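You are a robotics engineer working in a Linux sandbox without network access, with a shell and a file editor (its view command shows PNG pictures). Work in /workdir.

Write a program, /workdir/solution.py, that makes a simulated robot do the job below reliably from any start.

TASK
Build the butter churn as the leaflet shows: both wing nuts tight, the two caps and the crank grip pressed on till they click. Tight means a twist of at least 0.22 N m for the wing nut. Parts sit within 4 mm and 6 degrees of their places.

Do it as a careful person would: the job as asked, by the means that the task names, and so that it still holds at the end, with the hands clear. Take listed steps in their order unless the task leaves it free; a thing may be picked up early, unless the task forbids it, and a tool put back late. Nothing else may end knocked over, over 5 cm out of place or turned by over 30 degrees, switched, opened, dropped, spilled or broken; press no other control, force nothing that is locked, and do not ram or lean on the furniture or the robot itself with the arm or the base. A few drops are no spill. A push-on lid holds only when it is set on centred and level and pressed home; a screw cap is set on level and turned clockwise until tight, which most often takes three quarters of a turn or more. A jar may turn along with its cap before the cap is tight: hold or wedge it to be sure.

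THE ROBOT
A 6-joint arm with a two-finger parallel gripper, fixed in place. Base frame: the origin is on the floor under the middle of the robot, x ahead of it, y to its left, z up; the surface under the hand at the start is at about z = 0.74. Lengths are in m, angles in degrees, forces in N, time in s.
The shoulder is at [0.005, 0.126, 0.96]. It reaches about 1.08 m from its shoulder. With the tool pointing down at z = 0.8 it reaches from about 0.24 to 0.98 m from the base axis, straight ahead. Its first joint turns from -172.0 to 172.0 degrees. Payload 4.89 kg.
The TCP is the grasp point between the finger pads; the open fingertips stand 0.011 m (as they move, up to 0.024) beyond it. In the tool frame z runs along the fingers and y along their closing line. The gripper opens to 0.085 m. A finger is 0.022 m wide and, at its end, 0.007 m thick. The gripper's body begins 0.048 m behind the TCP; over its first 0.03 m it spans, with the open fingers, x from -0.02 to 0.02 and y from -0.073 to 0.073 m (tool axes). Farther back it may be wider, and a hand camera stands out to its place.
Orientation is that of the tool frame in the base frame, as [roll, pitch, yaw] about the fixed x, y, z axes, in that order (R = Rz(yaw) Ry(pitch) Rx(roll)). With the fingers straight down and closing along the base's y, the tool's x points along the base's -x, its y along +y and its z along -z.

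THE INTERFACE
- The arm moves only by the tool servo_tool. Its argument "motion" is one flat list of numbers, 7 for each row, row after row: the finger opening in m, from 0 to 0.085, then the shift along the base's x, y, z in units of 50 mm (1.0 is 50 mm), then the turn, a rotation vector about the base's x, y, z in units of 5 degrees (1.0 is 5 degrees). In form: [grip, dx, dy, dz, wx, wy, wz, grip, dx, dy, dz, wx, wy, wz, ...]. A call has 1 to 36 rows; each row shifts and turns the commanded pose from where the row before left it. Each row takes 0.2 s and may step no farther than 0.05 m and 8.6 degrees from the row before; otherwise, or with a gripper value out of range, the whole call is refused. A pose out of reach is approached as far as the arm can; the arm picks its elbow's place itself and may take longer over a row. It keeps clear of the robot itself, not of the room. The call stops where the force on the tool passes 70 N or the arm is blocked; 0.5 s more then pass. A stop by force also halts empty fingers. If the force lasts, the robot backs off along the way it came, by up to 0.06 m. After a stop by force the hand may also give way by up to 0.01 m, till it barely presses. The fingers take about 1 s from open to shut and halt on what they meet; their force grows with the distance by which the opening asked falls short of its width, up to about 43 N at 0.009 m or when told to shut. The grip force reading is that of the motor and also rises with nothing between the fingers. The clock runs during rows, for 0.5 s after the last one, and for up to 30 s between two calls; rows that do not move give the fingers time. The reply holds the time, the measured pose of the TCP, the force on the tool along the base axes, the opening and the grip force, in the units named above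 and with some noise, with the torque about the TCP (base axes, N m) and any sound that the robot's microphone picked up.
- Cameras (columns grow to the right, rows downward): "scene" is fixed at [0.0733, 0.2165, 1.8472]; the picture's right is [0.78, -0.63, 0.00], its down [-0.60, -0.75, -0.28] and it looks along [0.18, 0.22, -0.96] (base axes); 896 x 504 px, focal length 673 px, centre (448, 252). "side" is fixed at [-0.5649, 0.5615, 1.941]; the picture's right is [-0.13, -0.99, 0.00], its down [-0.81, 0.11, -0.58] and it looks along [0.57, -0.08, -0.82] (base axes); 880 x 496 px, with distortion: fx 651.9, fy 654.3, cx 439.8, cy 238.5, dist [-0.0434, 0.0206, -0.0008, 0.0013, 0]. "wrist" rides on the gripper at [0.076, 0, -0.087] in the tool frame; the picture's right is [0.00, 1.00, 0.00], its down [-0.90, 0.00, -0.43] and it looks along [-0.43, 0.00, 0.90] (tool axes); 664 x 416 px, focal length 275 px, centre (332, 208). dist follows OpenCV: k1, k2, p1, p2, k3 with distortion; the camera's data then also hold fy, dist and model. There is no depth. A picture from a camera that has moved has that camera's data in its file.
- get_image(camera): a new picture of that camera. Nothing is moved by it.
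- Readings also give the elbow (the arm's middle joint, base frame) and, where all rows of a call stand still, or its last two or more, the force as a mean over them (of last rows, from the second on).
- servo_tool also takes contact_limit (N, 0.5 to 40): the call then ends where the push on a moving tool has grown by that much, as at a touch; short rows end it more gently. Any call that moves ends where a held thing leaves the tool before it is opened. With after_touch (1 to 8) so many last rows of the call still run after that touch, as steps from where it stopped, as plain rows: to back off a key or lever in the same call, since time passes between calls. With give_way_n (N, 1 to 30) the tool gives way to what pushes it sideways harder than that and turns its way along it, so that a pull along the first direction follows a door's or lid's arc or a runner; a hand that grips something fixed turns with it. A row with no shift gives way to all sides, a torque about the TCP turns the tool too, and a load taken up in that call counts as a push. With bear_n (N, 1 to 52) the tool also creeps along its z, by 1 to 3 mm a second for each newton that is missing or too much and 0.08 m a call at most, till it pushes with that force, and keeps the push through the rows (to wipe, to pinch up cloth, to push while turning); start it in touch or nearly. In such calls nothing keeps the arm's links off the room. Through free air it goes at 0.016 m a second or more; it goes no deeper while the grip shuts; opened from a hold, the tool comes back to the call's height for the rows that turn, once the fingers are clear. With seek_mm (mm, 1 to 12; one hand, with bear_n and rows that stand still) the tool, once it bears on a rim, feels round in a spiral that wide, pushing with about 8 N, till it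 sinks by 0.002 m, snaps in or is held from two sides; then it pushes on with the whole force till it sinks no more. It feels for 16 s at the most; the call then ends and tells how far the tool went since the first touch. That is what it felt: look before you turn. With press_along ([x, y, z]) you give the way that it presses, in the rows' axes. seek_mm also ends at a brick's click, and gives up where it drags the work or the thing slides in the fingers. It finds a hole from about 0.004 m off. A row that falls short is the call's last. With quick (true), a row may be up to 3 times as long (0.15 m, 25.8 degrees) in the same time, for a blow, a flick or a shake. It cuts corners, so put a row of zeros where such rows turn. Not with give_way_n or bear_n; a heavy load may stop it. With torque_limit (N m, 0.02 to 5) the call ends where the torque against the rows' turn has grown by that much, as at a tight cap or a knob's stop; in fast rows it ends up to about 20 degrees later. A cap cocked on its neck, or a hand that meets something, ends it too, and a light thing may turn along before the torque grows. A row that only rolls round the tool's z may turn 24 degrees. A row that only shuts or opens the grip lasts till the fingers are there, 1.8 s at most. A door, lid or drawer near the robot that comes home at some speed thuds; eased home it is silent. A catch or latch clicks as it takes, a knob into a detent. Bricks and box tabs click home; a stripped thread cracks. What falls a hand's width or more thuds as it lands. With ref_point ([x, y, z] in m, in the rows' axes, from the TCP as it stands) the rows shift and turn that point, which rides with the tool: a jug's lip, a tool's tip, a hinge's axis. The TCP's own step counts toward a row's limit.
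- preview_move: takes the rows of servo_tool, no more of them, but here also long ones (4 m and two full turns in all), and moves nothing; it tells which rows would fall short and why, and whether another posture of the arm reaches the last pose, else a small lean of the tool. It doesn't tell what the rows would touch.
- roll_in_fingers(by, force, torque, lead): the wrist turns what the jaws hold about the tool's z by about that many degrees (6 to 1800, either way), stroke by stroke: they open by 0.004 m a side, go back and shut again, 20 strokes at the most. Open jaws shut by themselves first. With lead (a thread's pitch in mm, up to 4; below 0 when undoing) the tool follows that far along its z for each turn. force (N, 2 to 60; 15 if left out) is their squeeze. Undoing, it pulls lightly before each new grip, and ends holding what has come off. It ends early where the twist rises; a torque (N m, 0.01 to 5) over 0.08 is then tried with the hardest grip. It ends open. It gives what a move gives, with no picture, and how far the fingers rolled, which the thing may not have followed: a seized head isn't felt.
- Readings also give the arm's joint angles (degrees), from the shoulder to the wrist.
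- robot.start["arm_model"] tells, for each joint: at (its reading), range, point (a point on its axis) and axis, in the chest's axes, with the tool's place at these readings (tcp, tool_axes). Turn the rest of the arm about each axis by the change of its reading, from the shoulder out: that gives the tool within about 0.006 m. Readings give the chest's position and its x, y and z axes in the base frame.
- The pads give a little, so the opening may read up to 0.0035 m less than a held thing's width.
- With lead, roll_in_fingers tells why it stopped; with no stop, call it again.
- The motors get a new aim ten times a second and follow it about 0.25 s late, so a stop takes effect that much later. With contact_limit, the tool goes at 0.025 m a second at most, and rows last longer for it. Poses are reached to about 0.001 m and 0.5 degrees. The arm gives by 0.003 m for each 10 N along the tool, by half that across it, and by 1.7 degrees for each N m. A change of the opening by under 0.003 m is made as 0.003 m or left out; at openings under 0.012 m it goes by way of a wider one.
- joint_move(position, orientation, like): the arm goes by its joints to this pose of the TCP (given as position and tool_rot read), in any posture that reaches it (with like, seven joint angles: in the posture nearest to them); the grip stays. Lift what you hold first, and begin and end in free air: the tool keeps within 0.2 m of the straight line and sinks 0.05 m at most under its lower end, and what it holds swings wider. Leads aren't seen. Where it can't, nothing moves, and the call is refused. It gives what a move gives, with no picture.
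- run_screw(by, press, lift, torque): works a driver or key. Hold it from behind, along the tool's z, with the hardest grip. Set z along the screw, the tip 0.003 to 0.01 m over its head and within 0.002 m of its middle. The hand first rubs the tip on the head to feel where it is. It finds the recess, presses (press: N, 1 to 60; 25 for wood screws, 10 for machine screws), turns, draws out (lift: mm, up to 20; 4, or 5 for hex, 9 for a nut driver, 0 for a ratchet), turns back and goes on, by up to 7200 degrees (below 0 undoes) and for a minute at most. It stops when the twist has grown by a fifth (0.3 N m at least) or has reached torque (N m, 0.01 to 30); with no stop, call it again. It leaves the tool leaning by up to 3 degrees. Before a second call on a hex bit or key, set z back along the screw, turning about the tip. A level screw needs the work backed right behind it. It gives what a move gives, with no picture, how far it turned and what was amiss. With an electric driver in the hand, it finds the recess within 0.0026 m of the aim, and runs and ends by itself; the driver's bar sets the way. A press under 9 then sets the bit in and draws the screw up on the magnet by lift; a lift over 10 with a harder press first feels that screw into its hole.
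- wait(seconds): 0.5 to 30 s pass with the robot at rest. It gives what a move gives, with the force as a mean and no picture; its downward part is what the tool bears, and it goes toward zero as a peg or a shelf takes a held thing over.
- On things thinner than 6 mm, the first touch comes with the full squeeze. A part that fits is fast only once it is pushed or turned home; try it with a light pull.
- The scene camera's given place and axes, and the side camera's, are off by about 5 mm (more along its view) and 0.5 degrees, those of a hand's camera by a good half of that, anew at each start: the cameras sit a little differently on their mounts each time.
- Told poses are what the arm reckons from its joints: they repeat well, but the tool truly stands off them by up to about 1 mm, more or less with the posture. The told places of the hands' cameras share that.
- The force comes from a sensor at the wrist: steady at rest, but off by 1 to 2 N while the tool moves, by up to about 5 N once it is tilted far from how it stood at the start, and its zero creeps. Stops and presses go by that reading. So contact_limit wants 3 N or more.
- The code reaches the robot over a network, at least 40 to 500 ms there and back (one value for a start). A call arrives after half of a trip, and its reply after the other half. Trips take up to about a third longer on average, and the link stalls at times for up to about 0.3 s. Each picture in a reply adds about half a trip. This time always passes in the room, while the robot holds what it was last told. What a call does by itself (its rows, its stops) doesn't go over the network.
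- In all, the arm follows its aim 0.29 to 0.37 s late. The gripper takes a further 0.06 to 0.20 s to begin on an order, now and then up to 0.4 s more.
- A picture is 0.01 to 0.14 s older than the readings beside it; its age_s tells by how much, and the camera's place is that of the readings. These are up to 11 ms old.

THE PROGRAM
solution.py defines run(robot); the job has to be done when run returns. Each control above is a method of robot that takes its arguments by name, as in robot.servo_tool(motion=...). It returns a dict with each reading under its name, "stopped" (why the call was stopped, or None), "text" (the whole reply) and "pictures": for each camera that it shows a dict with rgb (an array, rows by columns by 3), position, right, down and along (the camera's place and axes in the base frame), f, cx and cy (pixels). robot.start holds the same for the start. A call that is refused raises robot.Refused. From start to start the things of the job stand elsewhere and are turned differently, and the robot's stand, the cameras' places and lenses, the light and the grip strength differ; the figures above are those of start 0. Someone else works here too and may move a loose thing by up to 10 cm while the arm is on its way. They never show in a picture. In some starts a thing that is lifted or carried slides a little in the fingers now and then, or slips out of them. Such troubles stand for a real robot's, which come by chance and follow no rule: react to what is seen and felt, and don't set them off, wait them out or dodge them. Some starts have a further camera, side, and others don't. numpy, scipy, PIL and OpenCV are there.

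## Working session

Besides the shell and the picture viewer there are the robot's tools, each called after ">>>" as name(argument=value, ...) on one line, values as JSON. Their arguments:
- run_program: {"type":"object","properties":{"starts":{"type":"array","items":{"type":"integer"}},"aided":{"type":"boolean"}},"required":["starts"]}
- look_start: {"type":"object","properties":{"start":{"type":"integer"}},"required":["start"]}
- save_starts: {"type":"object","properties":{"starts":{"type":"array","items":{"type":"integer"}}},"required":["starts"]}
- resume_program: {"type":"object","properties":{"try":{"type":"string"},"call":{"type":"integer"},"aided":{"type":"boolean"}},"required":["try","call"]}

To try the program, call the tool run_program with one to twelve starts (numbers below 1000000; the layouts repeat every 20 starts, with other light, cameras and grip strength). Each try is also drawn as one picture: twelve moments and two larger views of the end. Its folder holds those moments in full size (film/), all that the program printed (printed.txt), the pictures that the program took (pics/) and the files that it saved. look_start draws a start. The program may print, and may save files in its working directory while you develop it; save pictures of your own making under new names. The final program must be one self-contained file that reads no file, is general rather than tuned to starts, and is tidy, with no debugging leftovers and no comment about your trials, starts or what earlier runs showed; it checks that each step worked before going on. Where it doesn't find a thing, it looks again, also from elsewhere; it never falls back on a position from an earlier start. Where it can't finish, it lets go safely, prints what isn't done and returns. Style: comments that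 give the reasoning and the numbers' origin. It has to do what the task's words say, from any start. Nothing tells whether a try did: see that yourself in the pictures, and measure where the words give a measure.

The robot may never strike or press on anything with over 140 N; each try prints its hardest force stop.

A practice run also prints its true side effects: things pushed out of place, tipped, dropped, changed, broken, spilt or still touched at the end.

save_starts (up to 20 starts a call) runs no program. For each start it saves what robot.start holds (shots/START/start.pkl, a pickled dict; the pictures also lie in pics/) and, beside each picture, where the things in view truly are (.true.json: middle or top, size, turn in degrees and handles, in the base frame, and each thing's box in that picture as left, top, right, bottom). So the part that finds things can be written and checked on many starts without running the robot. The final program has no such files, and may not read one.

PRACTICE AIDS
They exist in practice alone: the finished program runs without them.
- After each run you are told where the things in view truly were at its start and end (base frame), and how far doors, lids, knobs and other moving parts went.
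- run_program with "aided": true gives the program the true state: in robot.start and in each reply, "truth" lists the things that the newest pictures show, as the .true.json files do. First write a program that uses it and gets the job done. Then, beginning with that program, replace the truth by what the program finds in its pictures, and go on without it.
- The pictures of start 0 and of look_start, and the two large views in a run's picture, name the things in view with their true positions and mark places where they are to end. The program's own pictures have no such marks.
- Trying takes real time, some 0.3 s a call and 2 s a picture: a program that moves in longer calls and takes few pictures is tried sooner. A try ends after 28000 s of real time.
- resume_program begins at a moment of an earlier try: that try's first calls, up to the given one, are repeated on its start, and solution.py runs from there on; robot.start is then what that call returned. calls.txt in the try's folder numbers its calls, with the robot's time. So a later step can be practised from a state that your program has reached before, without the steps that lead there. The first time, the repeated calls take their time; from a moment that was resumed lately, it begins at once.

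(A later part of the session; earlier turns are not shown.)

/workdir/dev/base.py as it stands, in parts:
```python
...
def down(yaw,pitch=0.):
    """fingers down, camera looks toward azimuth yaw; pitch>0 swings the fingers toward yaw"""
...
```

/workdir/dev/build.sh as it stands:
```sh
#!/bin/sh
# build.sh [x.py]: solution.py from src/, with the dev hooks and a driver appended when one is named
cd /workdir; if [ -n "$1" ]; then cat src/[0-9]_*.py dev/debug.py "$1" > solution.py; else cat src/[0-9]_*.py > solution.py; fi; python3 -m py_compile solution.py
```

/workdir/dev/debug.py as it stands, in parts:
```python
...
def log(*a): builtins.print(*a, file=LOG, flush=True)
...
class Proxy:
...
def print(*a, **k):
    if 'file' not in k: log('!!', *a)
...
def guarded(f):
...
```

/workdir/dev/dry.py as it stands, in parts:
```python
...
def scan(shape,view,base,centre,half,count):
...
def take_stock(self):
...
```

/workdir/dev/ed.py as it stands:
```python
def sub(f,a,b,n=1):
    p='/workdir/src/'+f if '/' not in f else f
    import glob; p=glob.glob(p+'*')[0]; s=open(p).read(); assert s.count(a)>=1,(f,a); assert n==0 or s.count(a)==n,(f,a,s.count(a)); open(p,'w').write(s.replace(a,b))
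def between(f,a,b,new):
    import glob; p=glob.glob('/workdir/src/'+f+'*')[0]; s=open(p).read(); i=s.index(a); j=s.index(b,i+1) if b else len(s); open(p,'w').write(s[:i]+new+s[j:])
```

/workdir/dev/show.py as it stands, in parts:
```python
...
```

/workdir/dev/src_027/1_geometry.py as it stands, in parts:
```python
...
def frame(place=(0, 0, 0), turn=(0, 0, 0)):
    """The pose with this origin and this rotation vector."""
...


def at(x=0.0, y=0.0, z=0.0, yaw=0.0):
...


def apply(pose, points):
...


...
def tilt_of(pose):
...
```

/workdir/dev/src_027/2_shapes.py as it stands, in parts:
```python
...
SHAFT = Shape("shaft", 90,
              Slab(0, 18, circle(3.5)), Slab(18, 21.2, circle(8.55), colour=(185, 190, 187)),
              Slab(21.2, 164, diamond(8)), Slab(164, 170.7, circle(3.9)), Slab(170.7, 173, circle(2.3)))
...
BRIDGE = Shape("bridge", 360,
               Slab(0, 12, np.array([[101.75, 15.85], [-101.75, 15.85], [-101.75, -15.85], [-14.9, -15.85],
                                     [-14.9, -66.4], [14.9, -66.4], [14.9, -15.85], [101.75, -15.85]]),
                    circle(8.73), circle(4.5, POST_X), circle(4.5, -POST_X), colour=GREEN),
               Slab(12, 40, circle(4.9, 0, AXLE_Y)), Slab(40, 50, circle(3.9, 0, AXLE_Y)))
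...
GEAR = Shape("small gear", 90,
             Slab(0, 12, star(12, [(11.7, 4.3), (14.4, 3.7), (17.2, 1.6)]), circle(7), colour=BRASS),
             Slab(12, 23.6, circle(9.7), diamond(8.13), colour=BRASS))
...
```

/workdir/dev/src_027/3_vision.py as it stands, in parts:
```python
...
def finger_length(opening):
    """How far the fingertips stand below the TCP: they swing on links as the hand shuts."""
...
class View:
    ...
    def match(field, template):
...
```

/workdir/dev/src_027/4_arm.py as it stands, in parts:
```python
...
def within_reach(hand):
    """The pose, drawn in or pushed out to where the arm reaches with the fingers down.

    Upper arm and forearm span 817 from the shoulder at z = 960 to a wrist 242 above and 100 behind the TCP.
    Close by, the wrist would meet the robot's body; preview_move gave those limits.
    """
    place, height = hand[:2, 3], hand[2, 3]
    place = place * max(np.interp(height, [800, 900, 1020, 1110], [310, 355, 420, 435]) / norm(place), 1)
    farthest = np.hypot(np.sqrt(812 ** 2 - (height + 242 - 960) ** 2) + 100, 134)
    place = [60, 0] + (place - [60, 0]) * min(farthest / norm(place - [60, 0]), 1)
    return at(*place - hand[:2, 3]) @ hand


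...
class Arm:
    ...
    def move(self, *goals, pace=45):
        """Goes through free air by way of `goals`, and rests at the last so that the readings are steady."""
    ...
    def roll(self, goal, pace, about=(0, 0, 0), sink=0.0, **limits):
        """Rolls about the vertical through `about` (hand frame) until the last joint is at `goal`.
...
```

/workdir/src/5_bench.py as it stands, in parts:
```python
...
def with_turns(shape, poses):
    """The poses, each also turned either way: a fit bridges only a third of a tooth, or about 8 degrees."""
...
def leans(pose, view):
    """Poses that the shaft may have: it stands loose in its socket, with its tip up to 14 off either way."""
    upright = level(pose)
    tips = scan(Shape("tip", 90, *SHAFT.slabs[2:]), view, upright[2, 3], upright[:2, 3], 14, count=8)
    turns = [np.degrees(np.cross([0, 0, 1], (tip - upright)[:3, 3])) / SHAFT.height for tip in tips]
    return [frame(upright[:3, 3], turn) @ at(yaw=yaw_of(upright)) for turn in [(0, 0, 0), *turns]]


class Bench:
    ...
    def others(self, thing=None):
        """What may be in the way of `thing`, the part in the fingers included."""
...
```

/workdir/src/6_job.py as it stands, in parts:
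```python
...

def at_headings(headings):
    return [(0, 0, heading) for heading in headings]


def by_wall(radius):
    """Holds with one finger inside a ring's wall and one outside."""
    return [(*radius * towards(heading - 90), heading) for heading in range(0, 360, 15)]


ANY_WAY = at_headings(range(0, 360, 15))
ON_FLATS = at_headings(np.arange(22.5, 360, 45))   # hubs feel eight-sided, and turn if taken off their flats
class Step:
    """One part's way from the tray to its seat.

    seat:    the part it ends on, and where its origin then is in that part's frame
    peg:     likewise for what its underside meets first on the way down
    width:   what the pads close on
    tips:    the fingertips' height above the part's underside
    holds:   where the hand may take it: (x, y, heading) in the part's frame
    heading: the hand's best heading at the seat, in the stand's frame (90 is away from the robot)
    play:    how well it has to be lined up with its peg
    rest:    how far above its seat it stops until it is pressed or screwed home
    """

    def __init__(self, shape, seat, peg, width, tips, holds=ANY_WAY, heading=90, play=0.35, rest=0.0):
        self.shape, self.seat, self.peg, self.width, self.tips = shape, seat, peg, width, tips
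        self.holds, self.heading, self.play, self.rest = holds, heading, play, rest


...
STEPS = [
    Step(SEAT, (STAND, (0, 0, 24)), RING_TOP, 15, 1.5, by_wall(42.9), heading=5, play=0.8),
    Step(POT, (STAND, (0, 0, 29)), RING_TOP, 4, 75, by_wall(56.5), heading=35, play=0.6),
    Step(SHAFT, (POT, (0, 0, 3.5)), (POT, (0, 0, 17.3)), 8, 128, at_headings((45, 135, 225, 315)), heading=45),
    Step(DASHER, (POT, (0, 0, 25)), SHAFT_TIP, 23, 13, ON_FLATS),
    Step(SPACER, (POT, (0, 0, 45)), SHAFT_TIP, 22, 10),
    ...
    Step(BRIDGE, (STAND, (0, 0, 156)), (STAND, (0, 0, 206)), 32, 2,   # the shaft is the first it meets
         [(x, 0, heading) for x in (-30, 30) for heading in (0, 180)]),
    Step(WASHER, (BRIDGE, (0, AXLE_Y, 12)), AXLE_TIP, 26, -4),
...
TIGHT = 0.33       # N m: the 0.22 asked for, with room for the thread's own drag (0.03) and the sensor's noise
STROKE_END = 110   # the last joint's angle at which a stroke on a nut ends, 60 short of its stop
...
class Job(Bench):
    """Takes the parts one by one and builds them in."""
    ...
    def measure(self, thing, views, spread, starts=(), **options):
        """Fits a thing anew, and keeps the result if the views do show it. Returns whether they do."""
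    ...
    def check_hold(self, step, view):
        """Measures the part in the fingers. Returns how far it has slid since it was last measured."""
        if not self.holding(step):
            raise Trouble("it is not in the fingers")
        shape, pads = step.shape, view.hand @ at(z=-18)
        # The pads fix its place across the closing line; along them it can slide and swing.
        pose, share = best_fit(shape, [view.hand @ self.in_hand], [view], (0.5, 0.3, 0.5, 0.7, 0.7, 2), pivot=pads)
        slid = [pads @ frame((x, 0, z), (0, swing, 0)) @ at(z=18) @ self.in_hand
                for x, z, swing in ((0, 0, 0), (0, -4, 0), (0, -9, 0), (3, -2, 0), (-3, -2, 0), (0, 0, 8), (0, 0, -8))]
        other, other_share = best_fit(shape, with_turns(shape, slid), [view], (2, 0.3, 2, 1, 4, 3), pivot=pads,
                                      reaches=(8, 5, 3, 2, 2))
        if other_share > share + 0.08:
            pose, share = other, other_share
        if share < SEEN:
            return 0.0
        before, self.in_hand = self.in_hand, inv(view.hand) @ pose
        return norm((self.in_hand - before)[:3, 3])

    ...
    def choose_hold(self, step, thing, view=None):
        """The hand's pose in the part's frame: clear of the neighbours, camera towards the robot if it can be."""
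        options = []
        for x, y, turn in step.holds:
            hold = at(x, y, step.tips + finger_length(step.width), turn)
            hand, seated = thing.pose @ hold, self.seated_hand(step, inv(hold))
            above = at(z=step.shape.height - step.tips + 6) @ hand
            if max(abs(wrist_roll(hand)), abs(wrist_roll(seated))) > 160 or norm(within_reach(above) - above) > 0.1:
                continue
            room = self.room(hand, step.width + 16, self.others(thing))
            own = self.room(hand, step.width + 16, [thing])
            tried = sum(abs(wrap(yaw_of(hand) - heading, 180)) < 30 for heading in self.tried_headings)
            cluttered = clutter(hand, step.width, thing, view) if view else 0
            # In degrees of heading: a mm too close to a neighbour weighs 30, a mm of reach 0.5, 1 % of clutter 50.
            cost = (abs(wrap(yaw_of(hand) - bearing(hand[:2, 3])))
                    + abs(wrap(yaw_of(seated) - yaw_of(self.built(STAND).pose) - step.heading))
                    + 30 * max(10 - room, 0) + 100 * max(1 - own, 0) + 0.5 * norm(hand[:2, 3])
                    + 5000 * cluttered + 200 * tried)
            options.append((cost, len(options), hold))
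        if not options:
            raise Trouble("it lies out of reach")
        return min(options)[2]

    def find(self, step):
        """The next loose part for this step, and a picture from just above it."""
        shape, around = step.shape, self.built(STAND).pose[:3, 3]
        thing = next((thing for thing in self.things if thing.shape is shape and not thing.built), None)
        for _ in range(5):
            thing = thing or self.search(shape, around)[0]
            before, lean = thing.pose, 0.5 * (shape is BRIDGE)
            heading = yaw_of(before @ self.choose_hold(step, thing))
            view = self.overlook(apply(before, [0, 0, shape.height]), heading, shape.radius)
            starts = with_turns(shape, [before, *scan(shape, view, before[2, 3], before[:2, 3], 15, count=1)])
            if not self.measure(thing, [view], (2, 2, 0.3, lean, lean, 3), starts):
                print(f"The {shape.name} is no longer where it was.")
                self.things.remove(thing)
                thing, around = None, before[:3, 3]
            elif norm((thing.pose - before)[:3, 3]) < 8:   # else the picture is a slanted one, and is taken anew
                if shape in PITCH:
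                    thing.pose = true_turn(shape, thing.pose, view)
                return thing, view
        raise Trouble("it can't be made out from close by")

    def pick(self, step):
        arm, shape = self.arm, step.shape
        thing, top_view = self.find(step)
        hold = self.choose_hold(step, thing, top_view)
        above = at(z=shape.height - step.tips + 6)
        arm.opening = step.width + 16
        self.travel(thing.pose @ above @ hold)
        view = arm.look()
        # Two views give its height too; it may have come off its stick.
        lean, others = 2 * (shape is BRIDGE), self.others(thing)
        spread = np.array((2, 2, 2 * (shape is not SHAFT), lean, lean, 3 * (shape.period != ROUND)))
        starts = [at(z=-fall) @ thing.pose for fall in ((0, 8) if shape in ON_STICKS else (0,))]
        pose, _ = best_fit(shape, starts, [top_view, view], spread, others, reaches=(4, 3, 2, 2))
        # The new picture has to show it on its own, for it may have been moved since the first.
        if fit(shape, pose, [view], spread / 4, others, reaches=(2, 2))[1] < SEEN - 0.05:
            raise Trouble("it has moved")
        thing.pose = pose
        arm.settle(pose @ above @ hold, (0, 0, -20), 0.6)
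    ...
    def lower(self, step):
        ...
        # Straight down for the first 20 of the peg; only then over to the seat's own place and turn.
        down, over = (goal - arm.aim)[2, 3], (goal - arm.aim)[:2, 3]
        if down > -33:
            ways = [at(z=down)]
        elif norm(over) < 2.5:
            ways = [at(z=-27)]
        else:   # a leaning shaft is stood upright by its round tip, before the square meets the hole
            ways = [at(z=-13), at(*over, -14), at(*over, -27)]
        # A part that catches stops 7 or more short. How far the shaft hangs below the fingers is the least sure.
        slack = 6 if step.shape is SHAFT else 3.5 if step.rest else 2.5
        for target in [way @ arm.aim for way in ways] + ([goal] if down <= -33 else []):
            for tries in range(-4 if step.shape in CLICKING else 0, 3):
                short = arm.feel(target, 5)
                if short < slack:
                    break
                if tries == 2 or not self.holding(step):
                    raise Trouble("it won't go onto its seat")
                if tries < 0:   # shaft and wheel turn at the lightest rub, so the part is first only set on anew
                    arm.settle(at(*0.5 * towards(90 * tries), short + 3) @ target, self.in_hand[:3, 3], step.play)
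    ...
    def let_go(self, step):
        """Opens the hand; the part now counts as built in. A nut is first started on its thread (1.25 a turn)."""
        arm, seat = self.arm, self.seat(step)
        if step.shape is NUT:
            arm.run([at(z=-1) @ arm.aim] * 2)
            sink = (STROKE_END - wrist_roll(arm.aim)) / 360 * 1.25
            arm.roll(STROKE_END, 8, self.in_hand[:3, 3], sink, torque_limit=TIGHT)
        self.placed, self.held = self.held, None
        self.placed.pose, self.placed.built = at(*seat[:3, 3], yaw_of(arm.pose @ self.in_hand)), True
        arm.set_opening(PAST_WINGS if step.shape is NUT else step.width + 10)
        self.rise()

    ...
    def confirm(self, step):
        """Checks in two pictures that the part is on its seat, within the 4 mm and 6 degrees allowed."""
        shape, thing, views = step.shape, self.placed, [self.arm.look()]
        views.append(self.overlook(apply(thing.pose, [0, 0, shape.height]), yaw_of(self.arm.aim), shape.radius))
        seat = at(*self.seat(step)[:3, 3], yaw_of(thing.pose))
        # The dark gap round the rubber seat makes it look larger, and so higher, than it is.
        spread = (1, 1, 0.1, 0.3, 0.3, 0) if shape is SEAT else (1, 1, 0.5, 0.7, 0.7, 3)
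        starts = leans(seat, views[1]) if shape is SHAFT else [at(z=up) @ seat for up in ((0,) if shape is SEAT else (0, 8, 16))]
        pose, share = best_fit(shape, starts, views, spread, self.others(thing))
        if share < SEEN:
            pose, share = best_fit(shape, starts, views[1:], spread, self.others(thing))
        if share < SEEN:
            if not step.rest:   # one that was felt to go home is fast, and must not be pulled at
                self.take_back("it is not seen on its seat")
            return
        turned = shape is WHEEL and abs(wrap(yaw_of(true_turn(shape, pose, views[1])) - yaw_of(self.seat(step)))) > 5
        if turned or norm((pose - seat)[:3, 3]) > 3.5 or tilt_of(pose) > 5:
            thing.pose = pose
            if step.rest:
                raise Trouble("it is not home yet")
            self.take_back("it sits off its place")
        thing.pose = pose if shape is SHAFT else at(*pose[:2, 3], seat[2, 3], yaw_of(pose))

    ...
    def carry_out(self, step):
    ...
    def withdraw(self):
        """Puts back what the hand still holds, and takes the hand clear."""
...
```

```bash
cd /workdir; awk '/##### shaft/,/##### dasher/' runs/030_start101/log.txt | cut -c1-210 | head -40;  awk '/##### shaft/,/##### dasher/' runs/030_start103/log.txt | cut -c1-210 | grep -v check_hold | head -60
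```

```text
##### shaft
  24 find shaft v[24] 0.70 [135.96 482.64 743.95   0.     0.    47.33] d [ 0.17 -0.16 -0.05  0.    0.   -0.26]
  25 pick shaft v[24, 25] 0.65 [135.76 482.72 743.95   0.     0.    46.73] d [-0.2   0.08  0.    0.    0.   -0.6 ]
  26 pick shaft v[25] 0.70 [135.63 483.32 743.95   0.     0.    46.97] d [-0.13  0.6   0.   -0.    0.    0.24]
   #72 servo {'contact_limit': 6} [135.8 482.6 896. ] yaw 91.7 F [0.3, -0.1, 0.8] T [0.0, 0.05, -0.01] w 23.9 0.0 
   short pick 0.2 [ 0.04 -0.12]
  27 check_hold shaft v[26] 0.71 [   0.47    0.35 -151.71    0.1     0.1   -44.57] d [ 0.08  0.35  0.34 -0.04  0.1   0.4 ]
  28 check_hold shaft v[26] 0.72 [   0.39    0.37 -151.25    0.19    0.02  -44.3 ] d [0.   0.37 0.8  0.05 0.02 0.67]
   #76 servo {} [ 135.5  482.4 1049.7] yaw 91.7 F [0.1, 0.5, -0.3] T [-0.07, 0.03, -0.03] w 0.0 33.1 ['stopped in row 5: the held thing left the tool; the commanded pose is now the measured one']
!! The shaft: a move was cut short (stopped in row 5: the held thing left the tool; the commanded pose is now the measured one).
  29 find shaft v[27] 0.45 [134.67 483.02 743.94   0.     0.    62.61] d [-1.09  0.29 -0.01  0.   -0.   15.88]
  30 pick shaft v[27, 28] 0.33 [134.46 483.17 743.94   0.     0.    59.96] d [-0.21  0.16  0.   -0.    0.   -2.65]
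  31 pick shaft v[28] 0.30 [134.2  483.25 743.94   0.     0.    59.88] d [-0.25  0.07  0.   -0.   -0.   -0.09]
!! The shaft: it has moved.
  32 find shaft v[29] 0.44 [134.74 483.11 743.93   0.     0.    61.82] d [ 0.07  0.09 -0.    0.    0.   -0.79]
  33 pick shaft v[29, 30] 0.28 [134.08 483.09 743.93   0.     0.    59.14] d [-0.66 -0.01  0.   -0.    0.   -2.69]
  34 pick shaft v[30] 0.26 [133.56 483.1  743.93   0.     0.    59.11] d [-0.52  0.01  0.   -0.   -0.   -0.02]
!! The shaft: it has moved.
  35 find shaft v[31] 0.46 [135.04 482.35 743.94   0.    -0.    29.55] d [  0.3   -0.76   0.01  -0.    -0.   -32.27]
  36 pick shaft v[31, 32] 0.35 [134.99 482.49 743.94   0.    -0.    28.42] d [-0.05  0.14  0.    0.   -0.   -1.13]
  37 pick shaft v[32] 0.34 [134.9  483.33 743.94   0.    -0.    28.48] d [-0.09  0.83  0.   -0.    0.    0.05]
   #99 servo {'contact_limit': 6} [134.9 482.7 895.6] yaw 73.1 F [0.6, -0.1, 0.0] T [0.0, 0.11, 0.0] w 23.9 0.1 
   short pick -0.2 [-0.09  0.21]
  38 check_hold shaft v[33] 0.54 [   0.66    0.32 -151.64    0.49    0.    -44.76] d [-0.55  0.32  0.01 -0.01  0.22 -0.08]
  39 check_hold shaft v[33] 0.59 [   1.83   -0.09 -158.37    1.41   -1.35  -45.81] d [ 0.61 -0.09 -6.71  0.91 -1.14 -1.13]
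  40 check_hold shaft v[34] 0.62 [  -0.5     0.18 -151.76    0.16    0.22  -45.37] d [-1.17 -0.14 -0.11 -0.32  0.22 -0.61]
  41 check_hold shaft v[34] 0.76 [   3.31    0.32 -161.09    1.39   -1.75  -35.57] d [ 2.65  0.   -9.44  0.9  -1.75  9.18]
  42 line_up pot v[34] 0.62 [342.95 439.39 769.2   -0.    -0.   -83.5 ] d [ 0.1   0.01  0.02 -0.   -0.    0.  ]
  43 check_hold shaft v[35] 0.72 [   3.42    0.24 -161.09    1.41   -1.85  -36.83] d [ 0.1  -0.08  0.    0.02 -0.1  -1.25]
  44 check_hold shaft v[35] 0.71 [   3.17    0.24 -160.09    1.56   -1.99  -37.4 ] d [-0.15 -0.09  1.    0.16 -0.24 -1.83]
  45 line_up pot v[35] 0.70 [342.6  439.41 769.21   0.    -0.   -83.5 ] d [-0.35  0.02  0.01  0.   -0.   -0.  ]
   #112 servo {'contact_limit': 5} [345.8 438.5 933.9] yaw -7.0 F [0.8, 0.0, -0.1] T [0.0, -0.12, -0.01] w 8.0 41.8 
   short lower 0.1 [ 0.14 -0.36]
  46 confirm shaft v[36, 37] 0.74 [342.56 439.73 773.06   2.01  -1.48 -51.84] d [-0.04  0.32  0.35  2.01 -1.48 -8.  ]
== 3 call 117 real 630 sim clock: 254.0 clicks 0
##### dasher
##### shaft
  24 find shaft v[24] 0.73 [281.31 553.56 743.98  -0.    -0.    45.69] d [-0.69 -0.02 -0.02  0.   -0.    0.65]
  25 pick shaft v[24, 25] 0.67 [281.21 553.67 743.98   0.    -0.    47.21] d [-0.1   0.11  0.    0.   -0.    1.53]
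  26 pick shaft v[25] 0.69 [281.18 554.28 743.98   0.    -0.    47.38] d [-0.03  0.61  0.   -0.   -0.    0.16]
   #72 servo {'contact_limit': 6} [281.4 553.3 896.1] yaw 92.0 F [0.7, -0.8, 0.2] T [0.1, 0.1, 0.02] w 24.0 0.0 
   short pick 0.3 [ 0.19 -0.37]
  31 line_up pot v[27] 0.54 [475.31 485.8  769.06  -0.    -0.   -74.1 ] d [ 0.53  0.39 -0.15 -0.   -0.   -0.  ]
  34 line_up pot v[28] 0.53 [474.8  485.35 769.05  -0.    -0.   -74.1 ] d [-0.51 -0.45 -0.01  0.   -0.   -0.  ]
   #83 servo {'contact_limit': 5} [474.1 485.1 924.2] yaw -4.0 F [0.1, -0.4, 1.6] T [0.07, 0.04, 0.02] w 8.0 38.7 
   short lower 0.6 [-0.14 -0.27]
  35 confirm shaft v[29, 30] 0.70 [474.64 485.78 772.75   3.82   3.74 -50.26] d [-0.16  0.43  0.2   3.82  3.74 -1.36]
!! The shaft: it sits off its place.
  36 find shaft v[31] 0.73 [474.16 486.21 772.72   4.     3.55 -47.47] d [-0.49  0.43 -0.03  0.18 -0.19  2.78]
  37 pick shaft v[31, 32] 0.68 [474.11 486.3  772.72   3.87   3.68 -49.41] d [-0.05  0.09  0.01 -0.12  0.13 -1.94]
  38 pick shaft v[32] 0.68 [474.12 486.9  772.78   3.87   3.69 -49.56] d [ 0.01  0.6   0.06 -0.01  0.01 -0.15]
   #99 servo {'contact_limit': 6} [472.3 472.9 923.6] yaw 86.0 F [0.2, 0.1, -0.1] T [0.0, 0.03, 0.01] w 24.0 0.1 
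   short pick -0.3 [-0.36  0.67]
  43 line_up pot v[34] 0.56 [474.9  485.95 768.89  -0.    -0.   -74.1 ] d [ 0.09  0.59 -0.16 -0.   -0.    0.  ]
  46 line_up pot v[35] 0.54 [474.56 485.59 768.9   -0.    -0.   -74.1 ] d [-0.34 -0.35  0.01  0.   -0.    0.  ]
   #118 servo {'contact_limit': 5} [474.4 486.2 924. ] yaw -4.4 F [0.6, -0.2, 0.3] T [0.03, 0.11, 0.01] w 8.0 38.9 
   short lower 0.5 [-0.07  0.57]
  47 confirm shaft v[36, 37] 0.66 [ 474.14  485.33  773.12   -4.14   -2.98 -139.96] d [-0.42 -0.26  0.72 -4.14 -2.98 -1.25]
!! The shaft: it sits off its place.
  48 find shaft v[38] 0.72 [ 473.73  485.64  773.13   -4.01   -3.16 -142.41] d [-0.41  0.31  0.01  0.13 -0.17 -2.45]
  49 pick shaft v[38, 39] 0.66 [ 473.86  485.69  773.12   -4.06   -3.09 -141.44] d [ 0.13  0.05 -0.01 -0.05  0.07  0.97]
  50 pick shaft v[39] 0.64 [ 474.    486.09  773.11   -4.05   -3.1  -141.55] d [ 0.14  0.41 -0.    0.01 -0.01 -0.11]
   #133 servo {'contact_limit': 6} [486.5 483.1 924. ] yaw 83.6 F [0.7, 0.0, 0.4] T [0.01, 0.12, 0.01] w 24.0 0.0 
   short pick -0.4 [-0.45  0.72]
  55 line_up pot v[41] 0.55 [475.26 486.14 768.79  -0.    -0.   -74.1 ] d [ 0.7   0.55 -0.11 -0.   -0.   -0.  ]
  58 line_up pot v[42] 0.53 [475.04 485.54 768.79  -0.    -0.   -74.1 ] d [-0.22 -0.6   0.    0.   -0.   -0.  ]
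   #150 servo {'contact_limit': 5} [475.5 485.7 924.6] yaw -4.3 F [-0.3, -0.5, 0.4] T [0.05, -0.01, 0.01] w 8.0 38.9 
   short lower 0.8 [0.04 0.15]
  59 confirm shaft v[43, 44] 0.69 [475.17 485.91 772.94  -0.24   0.15 131.88] d [ 0.13  0.37  0.65 -0.24  0.15  0.8 ]
== 3 call 155 real 736 sim clock: 371.3 clicks 0
##### dasher
```

```bash
cd /workdir; awk '/##### wing nut/{n++} n==2' runs/030_start113/log.txt | cut -c1-210 | head -42; cd dev; python show.py 030_start101 v27,v28,v31,v32
```

```text
##### wing nut
  132 find wing nut v[91] 0.58 [604.31 295.16 744.64  -0.     0.    29.98] d [-0.6  -0.44 -0.06 -0.    0.    0.41]
  133 pick wing nut v[91, 92] 0.56 [604.35 295.22 744.28  -0.     0.    29.81] d [ 0.04  0.07 -0.36 -0.   -0.   -0.17]
  134 pick wing nut v[92] 0.53 [604.32 295.3  744.41  -0.     0.    29.75] d [-0.03  0.07  0.13  0.   -0.   -0.06]
   #343 servo {'contact_limit': 6} [604.1 295.2 771.8] yaw 7.5 F [0.3, 0.5, -0.7] T [-0.11, 0.04, 0.0] w 32.4 0.0 
   short pick 0.6 [-0.25 -0.02]
  135 check_hold wing nut v[93] 0.46 [  0.46   0.08 -26.39   0.04   0.11  23.53] d [ 0.15  0.08  0.13 -0.    0.01  1.22]
  136 check_hold wing nut v[93] 0.55 [ -0.34   0.12 -23.89  -1.42  -4.57  24.16] d [-0.64  0.12  2.63 -1.45 -4.67  1.85]
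  137 check_hold wing nut v[94] 0.44 [ -0.47   0.09 -24.    -1.13  -4.65  24.21] d [-0.13 -0.04 -0.11  0.29 -0.08  0.06]
  138 check_hold wing nut v[94] 0.47 [ -0.15   0.16 -25.31   0.51   0.91  22.63] d [ 0.19  0.04 -1.42  1.92  5.48 -1.53]
  139 line_up stand v[94] 0.79 [415.6  512.11 740.52   0.    -0.   -45.31] d [ 1.1  -0.25 -0.02  0.   -0.    0.07]
  140 check_hold wing nut v[95] 0.45 [ -0.27   0.16 -23.83  -1.03  -4.56  23.94] d [ 0.2   0.07  0.17  0.09  0.09 -0.28]
  141 check_hold wing nut v[95] 0.49 [ -0.1    0.21 -25.39   0.68   0.89  22.45] d [ 0.37  0.12 -1.39  1.81  5.54 -1.76]
  142 line_up stand v[95] 0.62 [415.08 512.33 740.53   0.    -0.   -45.3 ] d [-0.53  0.22  0.01  0.    0.    0.01]
   #353 servo {'contact_limit': 5} [354.  574.9 943.8] yaw 115.7 F [-1.2, -0.2, -1.0] T [-0.14, 0.1, -0.01] w 16.4 35.2 ['stopped in row 4: TOUCH']
   short lower 5.8 [-0.2  0.3]
   #355 servo {'contact_limit': 5} [354.2 575.  942.3] yaw 115.8 F [-0.3, 0.4, -0.3] T [-0.07, -0.04, 0.01] w 16.4 35.7 ['stopped in row 5: TOUCH']
   short lower 4.3 [0.  0.4]
   #357 servo {'contact_limit': 5} [354.2 575.2 942.3] yaw 115.8 F [-0.9, -0.6, 7.7] T [-0.18, 0.08, -0.01] w 16.4 35.4 
   short lower 4.3 [0.  0.6]
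!! The wing nut: it won't go onto its seat.
  143 check_hold wing nut v[96] 0.43 [ -0.81   0.2  -24.4   -1.28  -4.7   23.09] d [-0.55  0.04 -0.57 -0.24 -0.14 -0.85]
  144 check_hold wing nut v[96] 0.52 [  0.13   0.16 -25.22  -2.34  -7.61  24.25] d [ 0.4   0.01 -1.39 -1.31 -3.05  0.32]
  145 line_up stand v[96] 0.81 [414.51 513.7  740.49   0.    -0.   -45.48] d [-0.57  1.37 -0.03 -0.    0.   -0.18]
  146 check_hold wing nut v[97] 0.46 [  0.15   0.13 -25.24  -1.95  -7.6   23.52] d [ 0.01 -0.03 -0.02  0.39  0.01 -0.73]
  147 check_hold wing nut v[97] 0.48 [  0.12   0.18 -25.93  -0.62  -2.83  22.08] d [-0.02  0.02 -0.71  1.73  4.78 -2.17]
  148 line_up stand v[97] 0.77 [414.47 513.47 740.49   0.    -0.   -45.44] d [-0.04 -0.23 -0.    0.   -0.    0.04]
   #367 servo {'contact_limit': 5} [353.1 576.3 942.1] yaw 115.6 F [-0.5, 0.0, -0.6] T [-0.09, -0.03, 0.03] w 16.4 35.6 ['stopped in row 6: TOUCH']
   short lower 2.9 [ 0.1 -0.5]
   #369 servo {'torque_limit': 0.33} [357.3 570.5 941.4] yaw -59.0 F [0.4, -4.3, 2.7] T [-0.11, 0.01, 0.04] w 16.4 35.6 
   #377 servo {'torque_limit': 0.33} [355.2 572.7 934.9] yaw -59.5 F [1.5, -3.8, -0.3] T [-0.04, -0.01, 0.03] w 16.4 34.2 
   #380 servo {'torque_limit': 0.33} [355.5 572.8 935.1] yaw -59.4 F [0.6, -4.1, -0.6] T [0.0, -0.08, 0.03] w 16.4 36.9 
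   #383 servo {'torque_limit': 0.33} [355.5 572.6 935.3] yaw -59.4 F [1.5, -4.2, -0.4] T [-0.05, 0.02, 0.03] w 16.4 37.5 
   #386 servo {'torque_limit': 0.33} [355.3 572.9 934.8] yaw -59.6 F [1.5, -3.4, -0.6] T [-0.09, 0.0, 0.04] w 16.4 37.3 
   #389 servo {'torque_limit': 0.33} [355.2 573.1 934.5] yaw -59.2 F [-1.9, -2.6, -0.6] T [-0.1, 0.07, 0.05] w 16.4 36.7 
   #392 servo {'torque_limit': 0.33} [355.3 573.  935.1] yaw -59.5 F [0.4, -3.9, -0.5] T [-0.09, -0.08, 0.03] w 16.4 36.6 
   #395 servo {'torque_limit': 0.33} [355.4 572.8 934.6] yaw -59.5 F [1.0, -3.8, -0.4] T [-0.12, -0.01, 0.04] w 16.4 36.4 
   #398 servo {'torque_limit': 0.33} [355.3 573.  935.2] yaw -59.4 F [0.8, -4.1, 0.1] T [-0.08, -0.05, 0.01] w 16.4 36.2 
   #401 servo {'torque_limit': 0.33} [355.2 572.9 934.5] yaw -59.5 F [0.9, -4.2, -0.3] T [-0.08, -0.04, 0.03] w 16.4 35.9 
   #404 servo {'torque_limit': 0.33} [355.1 573.3 935.1] yaw -59.5 F [-1.3, -2.1, -0.6] T [-0.13, -0.04, 0.04] w 16.4 35.9 
   #407 servo {'torque_limit': 0.33} [355.3 573.1 934.8] yaw -59.4 F [-1.2, -3.0, -0.8] T [-0.03, -0.03, 0.08] w 16.4 36.0 
   #410 servo {'torque_limit': 0.33} [354.9 574.4 935.4] yaw 96.7 F [-0.6, 0.8, -0.2] T [-0.06, 0.01, -0.16] w 16.4 36.5 ['stopped in row 5: the torque grew by the amount asked; the commanded pose is now the me
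```

View /workdir/dev/v.png

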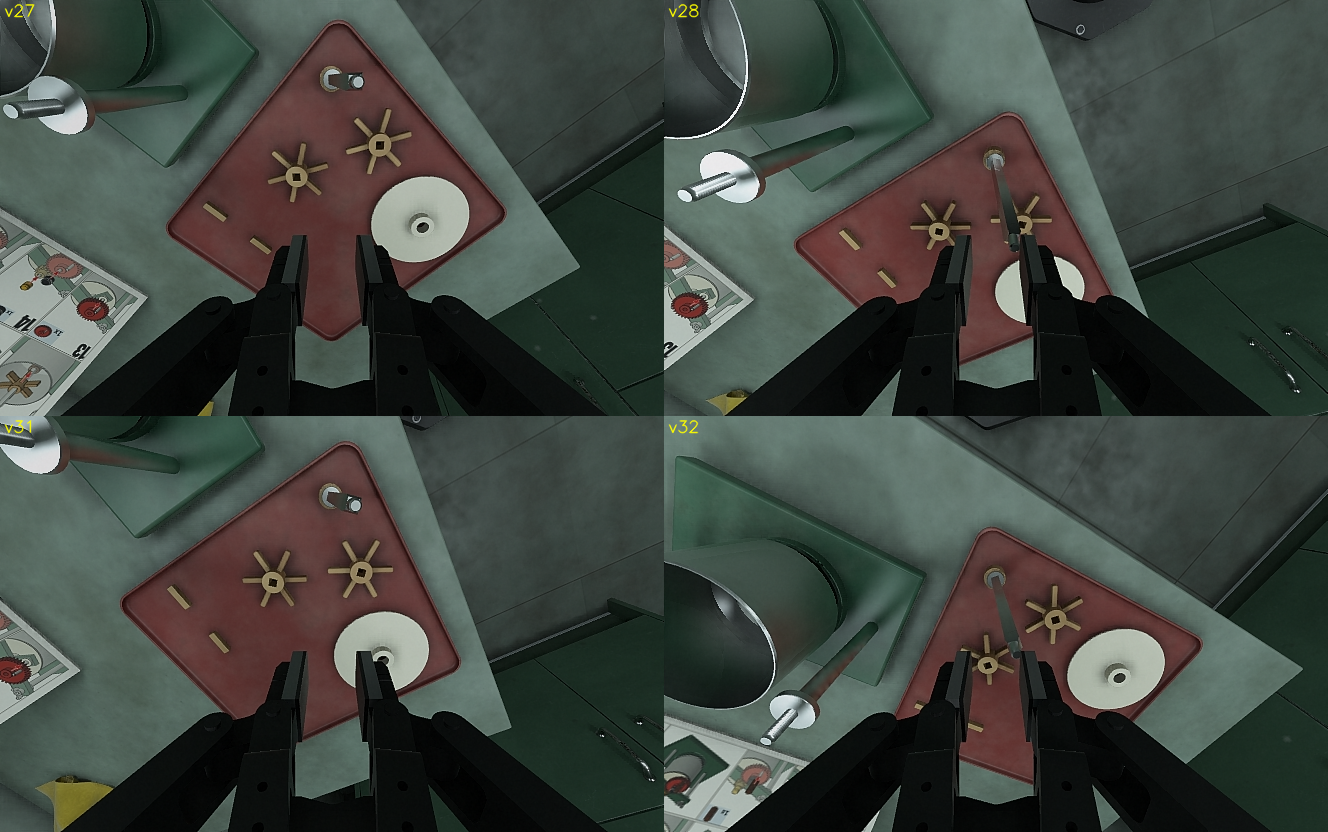

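```bash
cd /workdir/dev; cat > t6.py <<'EOF'
import sys,glob,re,numpy as np
np.set_printoptions(precision=1,suppress=True,linewidth=200)
for d in sorted(sum((glob.glob(f'/workdir/runs/{r}_start*') for r in sys.argv[1:]),[])):
    L=[re.match(r'\s+(\d+) check_hold (.*?) v\[(.*?)\] (\S+) \[(.*?)\] d \[(.*?)\]',l) for l in open(d+'/log.txt')]; L=[m for m in L if m]
    for a,b in zip(L[::2],L[1::2]):
        assert a[3]==b[3]
        if float(b[4])>float(a[4])+.06 or max(float(a[4]),float(b[4]))<.4: print(d.split('/')[-1],a[1],a[2][-6:],a[4],b[4],np.array(b[6].split(),float))
EOF
python t6.py 027 030
```

```text
027_start0 51 spacer 0.68 0.76 [ 2.1 -0.  -1.4  0.1 -0.4 -0. ]
027_start12 89 bridge 0.19 0.74 [-1.2  0.1 -7.3 -0.2  9.5  0.2]
027_start12 137 ng nut 0.42 0.49 [-0.3 -0.  -0.2  0.6  2.6 -0.6]
027_start16 5 r seat 0.27 0.60 [-3.   0.2 -4.3 -8.4  1.2 -0. ]
027_start16 50 dasher 0.50 0.58 [-0.2 -0.  -0.1  0.7  0.3 -2.2]
027_start16 135 ng nut 0.35 0.42 [ 1.2 -0.1 -2.   0.8  2.   2.7]
027_start16 192 ow cap 0.65 0.73 [ 1.6 -0.  -2.5  0.2 -0.5 -0. ]
027_start18 137 ng nut 0.45 0.52 [ 0.5  0.1 -0.8  0.4  1.8 -0.6]
027_start18 140 ng nut 0.40 0.47 [-1.4 -0.2  0.9  0.4  7.5 -3.5]
027_start19 27 shaft 0.48 0.70 [ -1.1  -0.1 -10.2  -0.3   0.2   0.2]
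027_start19 29 shaft 0.64 0.73 [ 0.8 -0.  -2.9  0.4 -0.4  0.1]
027_start2 185 ow cap 0.62 0.70 [-0.   0.1  0.9  0.8 -2.1 -0. ]
027_start5 20 pot 0.49 0.65 [ 0.  -0.  -0.1 -0.  -0.   0. ]
030_start101 40 shaft 0.62 0.76 [ 2.6  0.  -9.4  0.9 -1.8  9.2]
030_start103 161 ng nut 0.42 0.49 [-0.5  0.2 -0.2  2.   5.6  0.2]
030_start103 164 ng nut 0.44 0.53 [-0.2  0.1 -0.2  0.9  4.7 -1. ]
030_start103 219 k grip 0.64 0.73 [-0.4  0.1  1.4  0.3 -1.  -0. ]
030_start106 176 ck cap 0.62 0.68 [ 0.   0.1  1.2  1.  -2.3  0. ]
030_start110 27 shaft 0.65 0.72 [ 0.3 -0.  -0.5  0.6 -0.4  0.9]
030_start110 129 ng nut 0.41 0.49 [ 1.3 -0.2 -1.7 -1.9 -3.3  3. ]
030_start110 153 l gear 0.28 0.76 [ 0.1 -0.  -4.9  0.1  0.2  0.1]
030_start110 186 ow cap 0.62 0.69 [ 1.8  0.  -2.5  0.2 -0.5  0. ]
030_start110 191 ow cap 0.67 0.74 [ 0.9  0.1 -0.3  0.8 -2.4  0. ]
030_start112 124 ng nut 0.47 0.55 [-0.2  0.1 -0.3  1.2  4.6 -1.7]
030_start113 101 washer 0.56 0.63 [ 0.3 -0.   0.3  1.6 -3.  -0. ]
030_start113 135 ng nut 0.46 0.55 [-0.6  0.1  2.6 -1.4 -4.7  1.9]
030_start113 143 ng nut 0.43 0.52 [ 0.4  0.  -1.4 -1.3 -3.   0.3]
030_start114 103 washer 0.60 0.66 [ 0.4 -0.1 -0.9 -0.4  2.  -0. ]
030_start114 186 ow cap 0.65 0.73 [ 1.4 -0.1 -2.2  0.4 -0.3  0. ]
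030_start15 195 k grip 0.64 0.75 [-0.4  0.1  2.7  0.4 -0.3 -0. ]
030_start17 125 ng nut 0.41 0.49 [ 0.9 -0.2 -0.9 -1.7 -5.1  1.1]
030_start19 53 spacer 0.73 0.82 [ 0.9 -0.  -1.6 -0.6  0.7  0. ]
```

```bash
cd /workdir/dev; cat > e3.py <<'EOF'
from ed import *
between('6','def at_headings','ANY_WAY =','''def at_headings(headings):
    return [at(yaw=heading) for heading in headings]


def by_wall(radius, lean=0):
    """Holds with one finger inside a ring's wall and one outside. A hand that leans back reaches farther."""
    return [hold @ frame((0, -radius, 0), (0, -lean, 0)) for hold in at_headings(range(0, 360, 15))]


''')
sub('6','holds:   where the hand may take it: (x, y, heading) in the part\'s frame','holds:   the poses in which the hand may take it, in the part\'s frame and but for their height')
sub('6','4, 75, by_wall(56.5), heading=35','4, 75, by_wall(56.5) + by_wall(56.5, 20), heading=35')
sub('6','[(x, 0, heading) for x in (-30, 30) for heading in (0, 180)]','[at(x, yaw=heading) for x in (-30, 30) for heading in (0, 180)]')
sub('6','''        for x, y, turn in step.holds:
            hold = at(x, y, step.tips + finger_length(step.width), turn)
''','''        for hold in step.holds:
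            hold = at(z=step.tips + finger_length(step.width)) @ hold
''')
sub('6','''            # In degrees of heading: a mm too close to a neighbour weighs 30, a mm of reach 0.5, 1 % of clutter 50.
''','''            # In degrees of heading: a mm too close to a neighbour weighs 30, a mm of reach 0.5, 1 % of clutter 50,
            # a degree of lean 20.
''')
sub('6','+ 5000 * cluttered + 200 * tried)','+ 5000 * cluttered + 20 * tilt_of(hold) + 200 * tried)')
sub('4','''    place, height = hand[:2, 3], hand[2, 3]
    place = place * max(np.interp(height, [800, 900, 1020, 1110], [310, 355, 420, 435]) / norm(place), 1)
    farthest = np.hypot(np.sqrt(812 ** 2 - (height + 242 - 960) ** 2) + 100, 134)
    place = [60, 0] + (place - [60, 0]) * min(farthest / norm(place - [60, 0]), 1)
    return at(*place - hand[:2, 3]) @ hand
''','''    wrist = apply(hand, (0, 0, 242))
    place = wrist[:2] * max(np.interp(wrist[2] - 242, [800, 900, 1020, 1110], [310, 355, 420, 435]) / norm(wrist[:2]), 1)
    farthest = np.hypot(np.sqrt(812 ** 2 - (wrist[2] - 960) ** 2) + 100, 134)
    place = [60, 0] + (place - [60, 0]) * min(farthest / norm(place - [60, 0]), 1)
    return at(*place - wrist[:2]) @ hand
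''')
sub('4','to where the arm reaches with the fingers down.','to where the arm reaches with the fingers about down.')
# leaning shaft
sub('6','''            before, lean = thing.pose, 0.5 * (shape is BRIDGE)
''','''            before, lean = thing.pose, {BRIDGE: 0.5, SHAFT: 1.0}.get(shape, 0)
''')
sub('6','''            starts = with_turns(shape, [before, *scan(shape, view, before[2, 3], before[:2, 3], 15, count=1)])
            if not self.measure(thing, [view], (2, 2, 0.3, lean, lean, 3), starts):
''','''            near = leans(before, view) if shape is SHAFT else scan(shape, view, before[2, 3], before[:2, 3], 15, count=1)
            if not self.measure(thing, [view], (2, 2, 0.3, lean, lean, 3), with_turns(shape, [before, *near])):
''')
sub('6','lean, others = 2 * (shape is BRIDGE), self.others(thing)','lean, others = {BRIDGE: 2.0, SHAFT: 0.5}.get(shape, 0), self.others(thing)')
sub('6','''        if turned or norm((pose - seat)[:3, 3]) > 3.5 or tilt_of(pose) > 5:
''','''        # The shaft may lean by 6 degrees in its socket, until the lid centres it.
        if turned or norm((pose - seat)[:3, 3]) > 3.5 or tilt_of(pose) > (8 if shape is SHAFT else 5):
''')
sub('5','with its tip up to 14 off either way','with its tip up to 16 off either way')
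sub('5','upright[:2, 3], 14, count=8)','upright[:2, 3], 16, count=8)')
sub('6','''        if other_share > share + 0.08:
''','''        if other_share > share + 0.12:   # the looser fit gains up to 0.1 by its freedom alone
''')
sub('6','''        # A part that catches stops 7 or more short. How far the shaft hangs below the fingers is the least sure.
        slack = 6 if step.shape is SHAFT else 3.5 if step.rest else 2.5
''','''        # A part that catches stops 6 or more short. How far the shaft hangs below the fingers is the least sure.
        slack = 6 if step.shape is SHAFT else 4.5 if step.rest else 2.5
''')
sub('6','''            arm.roll(STROKE_END, 8, self.in_hand[:3, 3], sink, torque_limit=TIGHT)
''','''            arm.roll(STROKE_END, 8, self.in_hand[:3, 3], sink, torque_limit=TIGHT)
        elif step.shape is GEAR:   # ever smaller swings leave shaft and dashers in the middle of their play
            middle = at(*apply(arm.aim, self.in_hand[:3, 3]))
            arm.move(*(middle @ at(yaw=turn) @ inv(middle) @ arm.aim for turn in (12, -10, 8, -6, 4, -2, 0)))
''')
EOF
python e3.py; python dry.py 2 0.03 | tail -3
cat > x2.py <<'EOF'
_wr = within_reach
def run(robot):
    global within_reach
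    def within_reach(hand):
        out = _wr(hand); wrist = apply(out, (0, 0, 242)); far = np.hypot(np.sqrt(812 ** 2 - (wrist[2] - 960) ** 2) + 100, 134) - 35
        d = wrist[:2] - [60, 0]
        return at(*d * (min(far / norm(d), 1) - 1)) @ out
    job = Job(Proxy(robot, 0))
    def f():
        job.take_stock()
        for step in STEPS[:4]: job.carry_out(step)
        job.withdraw()
    guarded(f)
EOF
./build.sh dev/x2.py
```

```text
The wing nut: it is not in the fingers.
Given up: the crank won't stay in the leaflet's position. Not built in: nothing.
425 moves 6 s
```

>>> run_program(starts=[15,101])

```text
start 15: the program ran to its end; ended at 244 s after 88 calls; force stops 0; side effects: ch pot is still touched; picture: runs/031_start15/film.png
truly, at the start (base frame, m): churn stand middle [0.356, 0.588, 0.83], turned -35.0 degrees; rubber seat middle [0.285, 0.833, 0.754], turned -43.0 degrees; churn pot middle [0.183, 0.947, 0.796], turned 85.0 degrees; square shaft middle [0.17, 0.66, 0.83], turned -43.0 degrees; wooden dasher middle [0.119, 0.722, 0.754], turned -43.0 degrees; wooden dasher middle [0.207, 0.758, 0.754], turned -43.0 degrees; wooden spacer middle [0.431, 0.389, 0.754], turned -45.0 degrees; splash lid middle [0.059, 0.82, 0.754], turned -43.0 degrees; churn bridge middle [0.76, 0.454, 0.777], turned -141.0 degrees; flanged bush middle [0.477, 0.434, 0.75], turned -45.0 degrees; small gear middle [0.48, 0.339, 0.756], turned -45.0 degrees; thrust washer middle [0.526, 0.385, 0.754], turned -45.0 degrees; crank wheel middle [0.585, 0.253, 0.761], turned -45.0 degrees; wing nut middle [0.534, 0.483, 0.753], turned 25.0 degrees; wing nut middle [0.584, 0.446, 0.753], turned 25.0 degrees; shaft cap middle [0.577, 0.354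, 0.751], turned -45.0 degrees
truly, at the end (base frame, m): churn stand middle [0.356, 0.588, 0.83], turned -35.0 degrees; rubber seat middle [0.356, 0.587, 0.766], turned -132.0 degrees; churn pot middle [0.359, 0.587, 0.983], turned 6.0 degrees; square shaft middle [0.17, 0.66, 0.83], turned -43.0 degrees; wooden dasher middle [0.119, 0.722, 0.754], turned -43.0 degrees; wooden dasher middle [0.208, 0.758, 0.754], turned -43.0 degrees; wooden spacer middle [0.431, 0.389, 0.754], turned -45.0 degrees; splash lid middle [0.059, 0.82, 0.754], turned -43.0 degrees; churn bridge middle [0.76, 0.454, 0.777], turned -141.0 degrees; flanged bush middle [0.477, 0.434, 0.75], turned -45.0 degrees; small gear middle [0.48, 0.339, 0.756], turned -45.0 degrees; thrust washer middle [0.526, 0.385, 0.754], turned -45.0 degrees; crank wheel middle [0.585, 0.253, 0.761], turned -45.0 degrees; wing nut middle [0.534, 0.483, 0.753], turned 25.0 degrees; wing nut middle [0.584, 0.446, 0.753], turned 25.0 degrees; shaft cap middle [0.577, 0.354, 0.751], turned -45.0 degrees
The pot: the hand met something on its way down.
The pot: the hand met something on its way down.
The pot: the hand met something on its way down.
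The pot: the hand met something on its way down.
The pot: the hand met something on its way down.
ep.shape.name); _carry(self, step)
                                                                       ~~~~~~^^^^^^^^^^^^
  File "solution.py", line 1310, in carry_out
    raise Trouble(f"the {step.shape.name} could not be built in") from trouble
<run_path>.Trouble: the pot could not be built in

start 101: the program ran to its end; ended at 260 s after 114 calls; force stops 0; side effects: none; picture: runs/031_start101/film.png
truly, at the start (base frame, m): churn stand middle [0.343, 0.44, 0.83], turned -44.0 degrees; rubber seat middle [0.248, 0.658, 0.754], turned -42.0 degrees; churn pot middle [0.133, 0.757, 0.796], turned -42.0 degrees; square shaft middle [0.136, 0.483, 0.83], turned -42.0 degrees; wooden dasher middle [0.084, 0.544, 0.754], turned -42.0 degrees; wooden dasher middle [0.172, 0.581, 0.754], turned -42.0 degrees; wooden spacer middle [0.41, 0.19, 0.754], turned -40.0 degrees; splash lid middle [0.023, 0.641, 0.754], turned -42.0 degrees; churn bridge middle [0.74, 0.284, 0.776], turned 59.0 degrees; flanged bush middle [0.452, 0.24, 0.75], turned -40.0 degrees; small gear middle [0.464, 0.145, 0.756], turned -40.0 degrees; thrust washer middle [0.506, 0.195, 0.754], turned -40.0 degrees; crank wheel middle [0.577, 0.07, 0.761], turned -40.0 degrees; wing nut middle [0.504, 0.294, 0.753], turned 30.0 degrees; wing nut middle [0.558, 0.262, 0.753], turned 30.0 degrees; shaft cap middle [0.559, 0.17, 0.751], turned -40.0 degrees
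truly, at the end (base frame, m): churn stand middle [0.343, 0.44, 0.83], turned -44.0 degrees; rubber seat middle [0.342, 0.44, 0.766], turned -143.0 degrees; churn pot middle [0.343, 0.439, 0.821], turned -126.0 degrees; square shaft middle [0.342, 0.439, 0.859], turned -134.0 degrees; wooden dasher middle [0.084, 0.544, 0.754], turned -42.0 degrees; wooden dasher middle [0.343, 0.439, 0.805], turned -44.0 degrees; wooden spacer middle [0.41, 0.19, 0.754], turned -40.0 degrees; splash lid middle [0.023, 0.641, 0.754], turned -42.0 degrees; churn bridge middle [0.74, 0.284, 0.776], turned 59.0 degrees; flanged bush middle [0.452, 0.24, 0.75], turned -40.0 degrees; small gear middle [0.464, 0.145, 0.756], turned -40.0 degrees; thrust washer middle [0.506, 0.195, 0.754], turned -40.0 degrees; crank wheel middle [0.577, 0.07, 0.761], turned -40.0 degrees; wing nut middle [0.504, 0.294, 0.753], turned 30.0 degrees; wing nut middle [0.558, 0.262, 0.753], turned 30.0 degrees; shaft cap middle [0.559, 0.17, 0.751], turned -40.0 degrees
```

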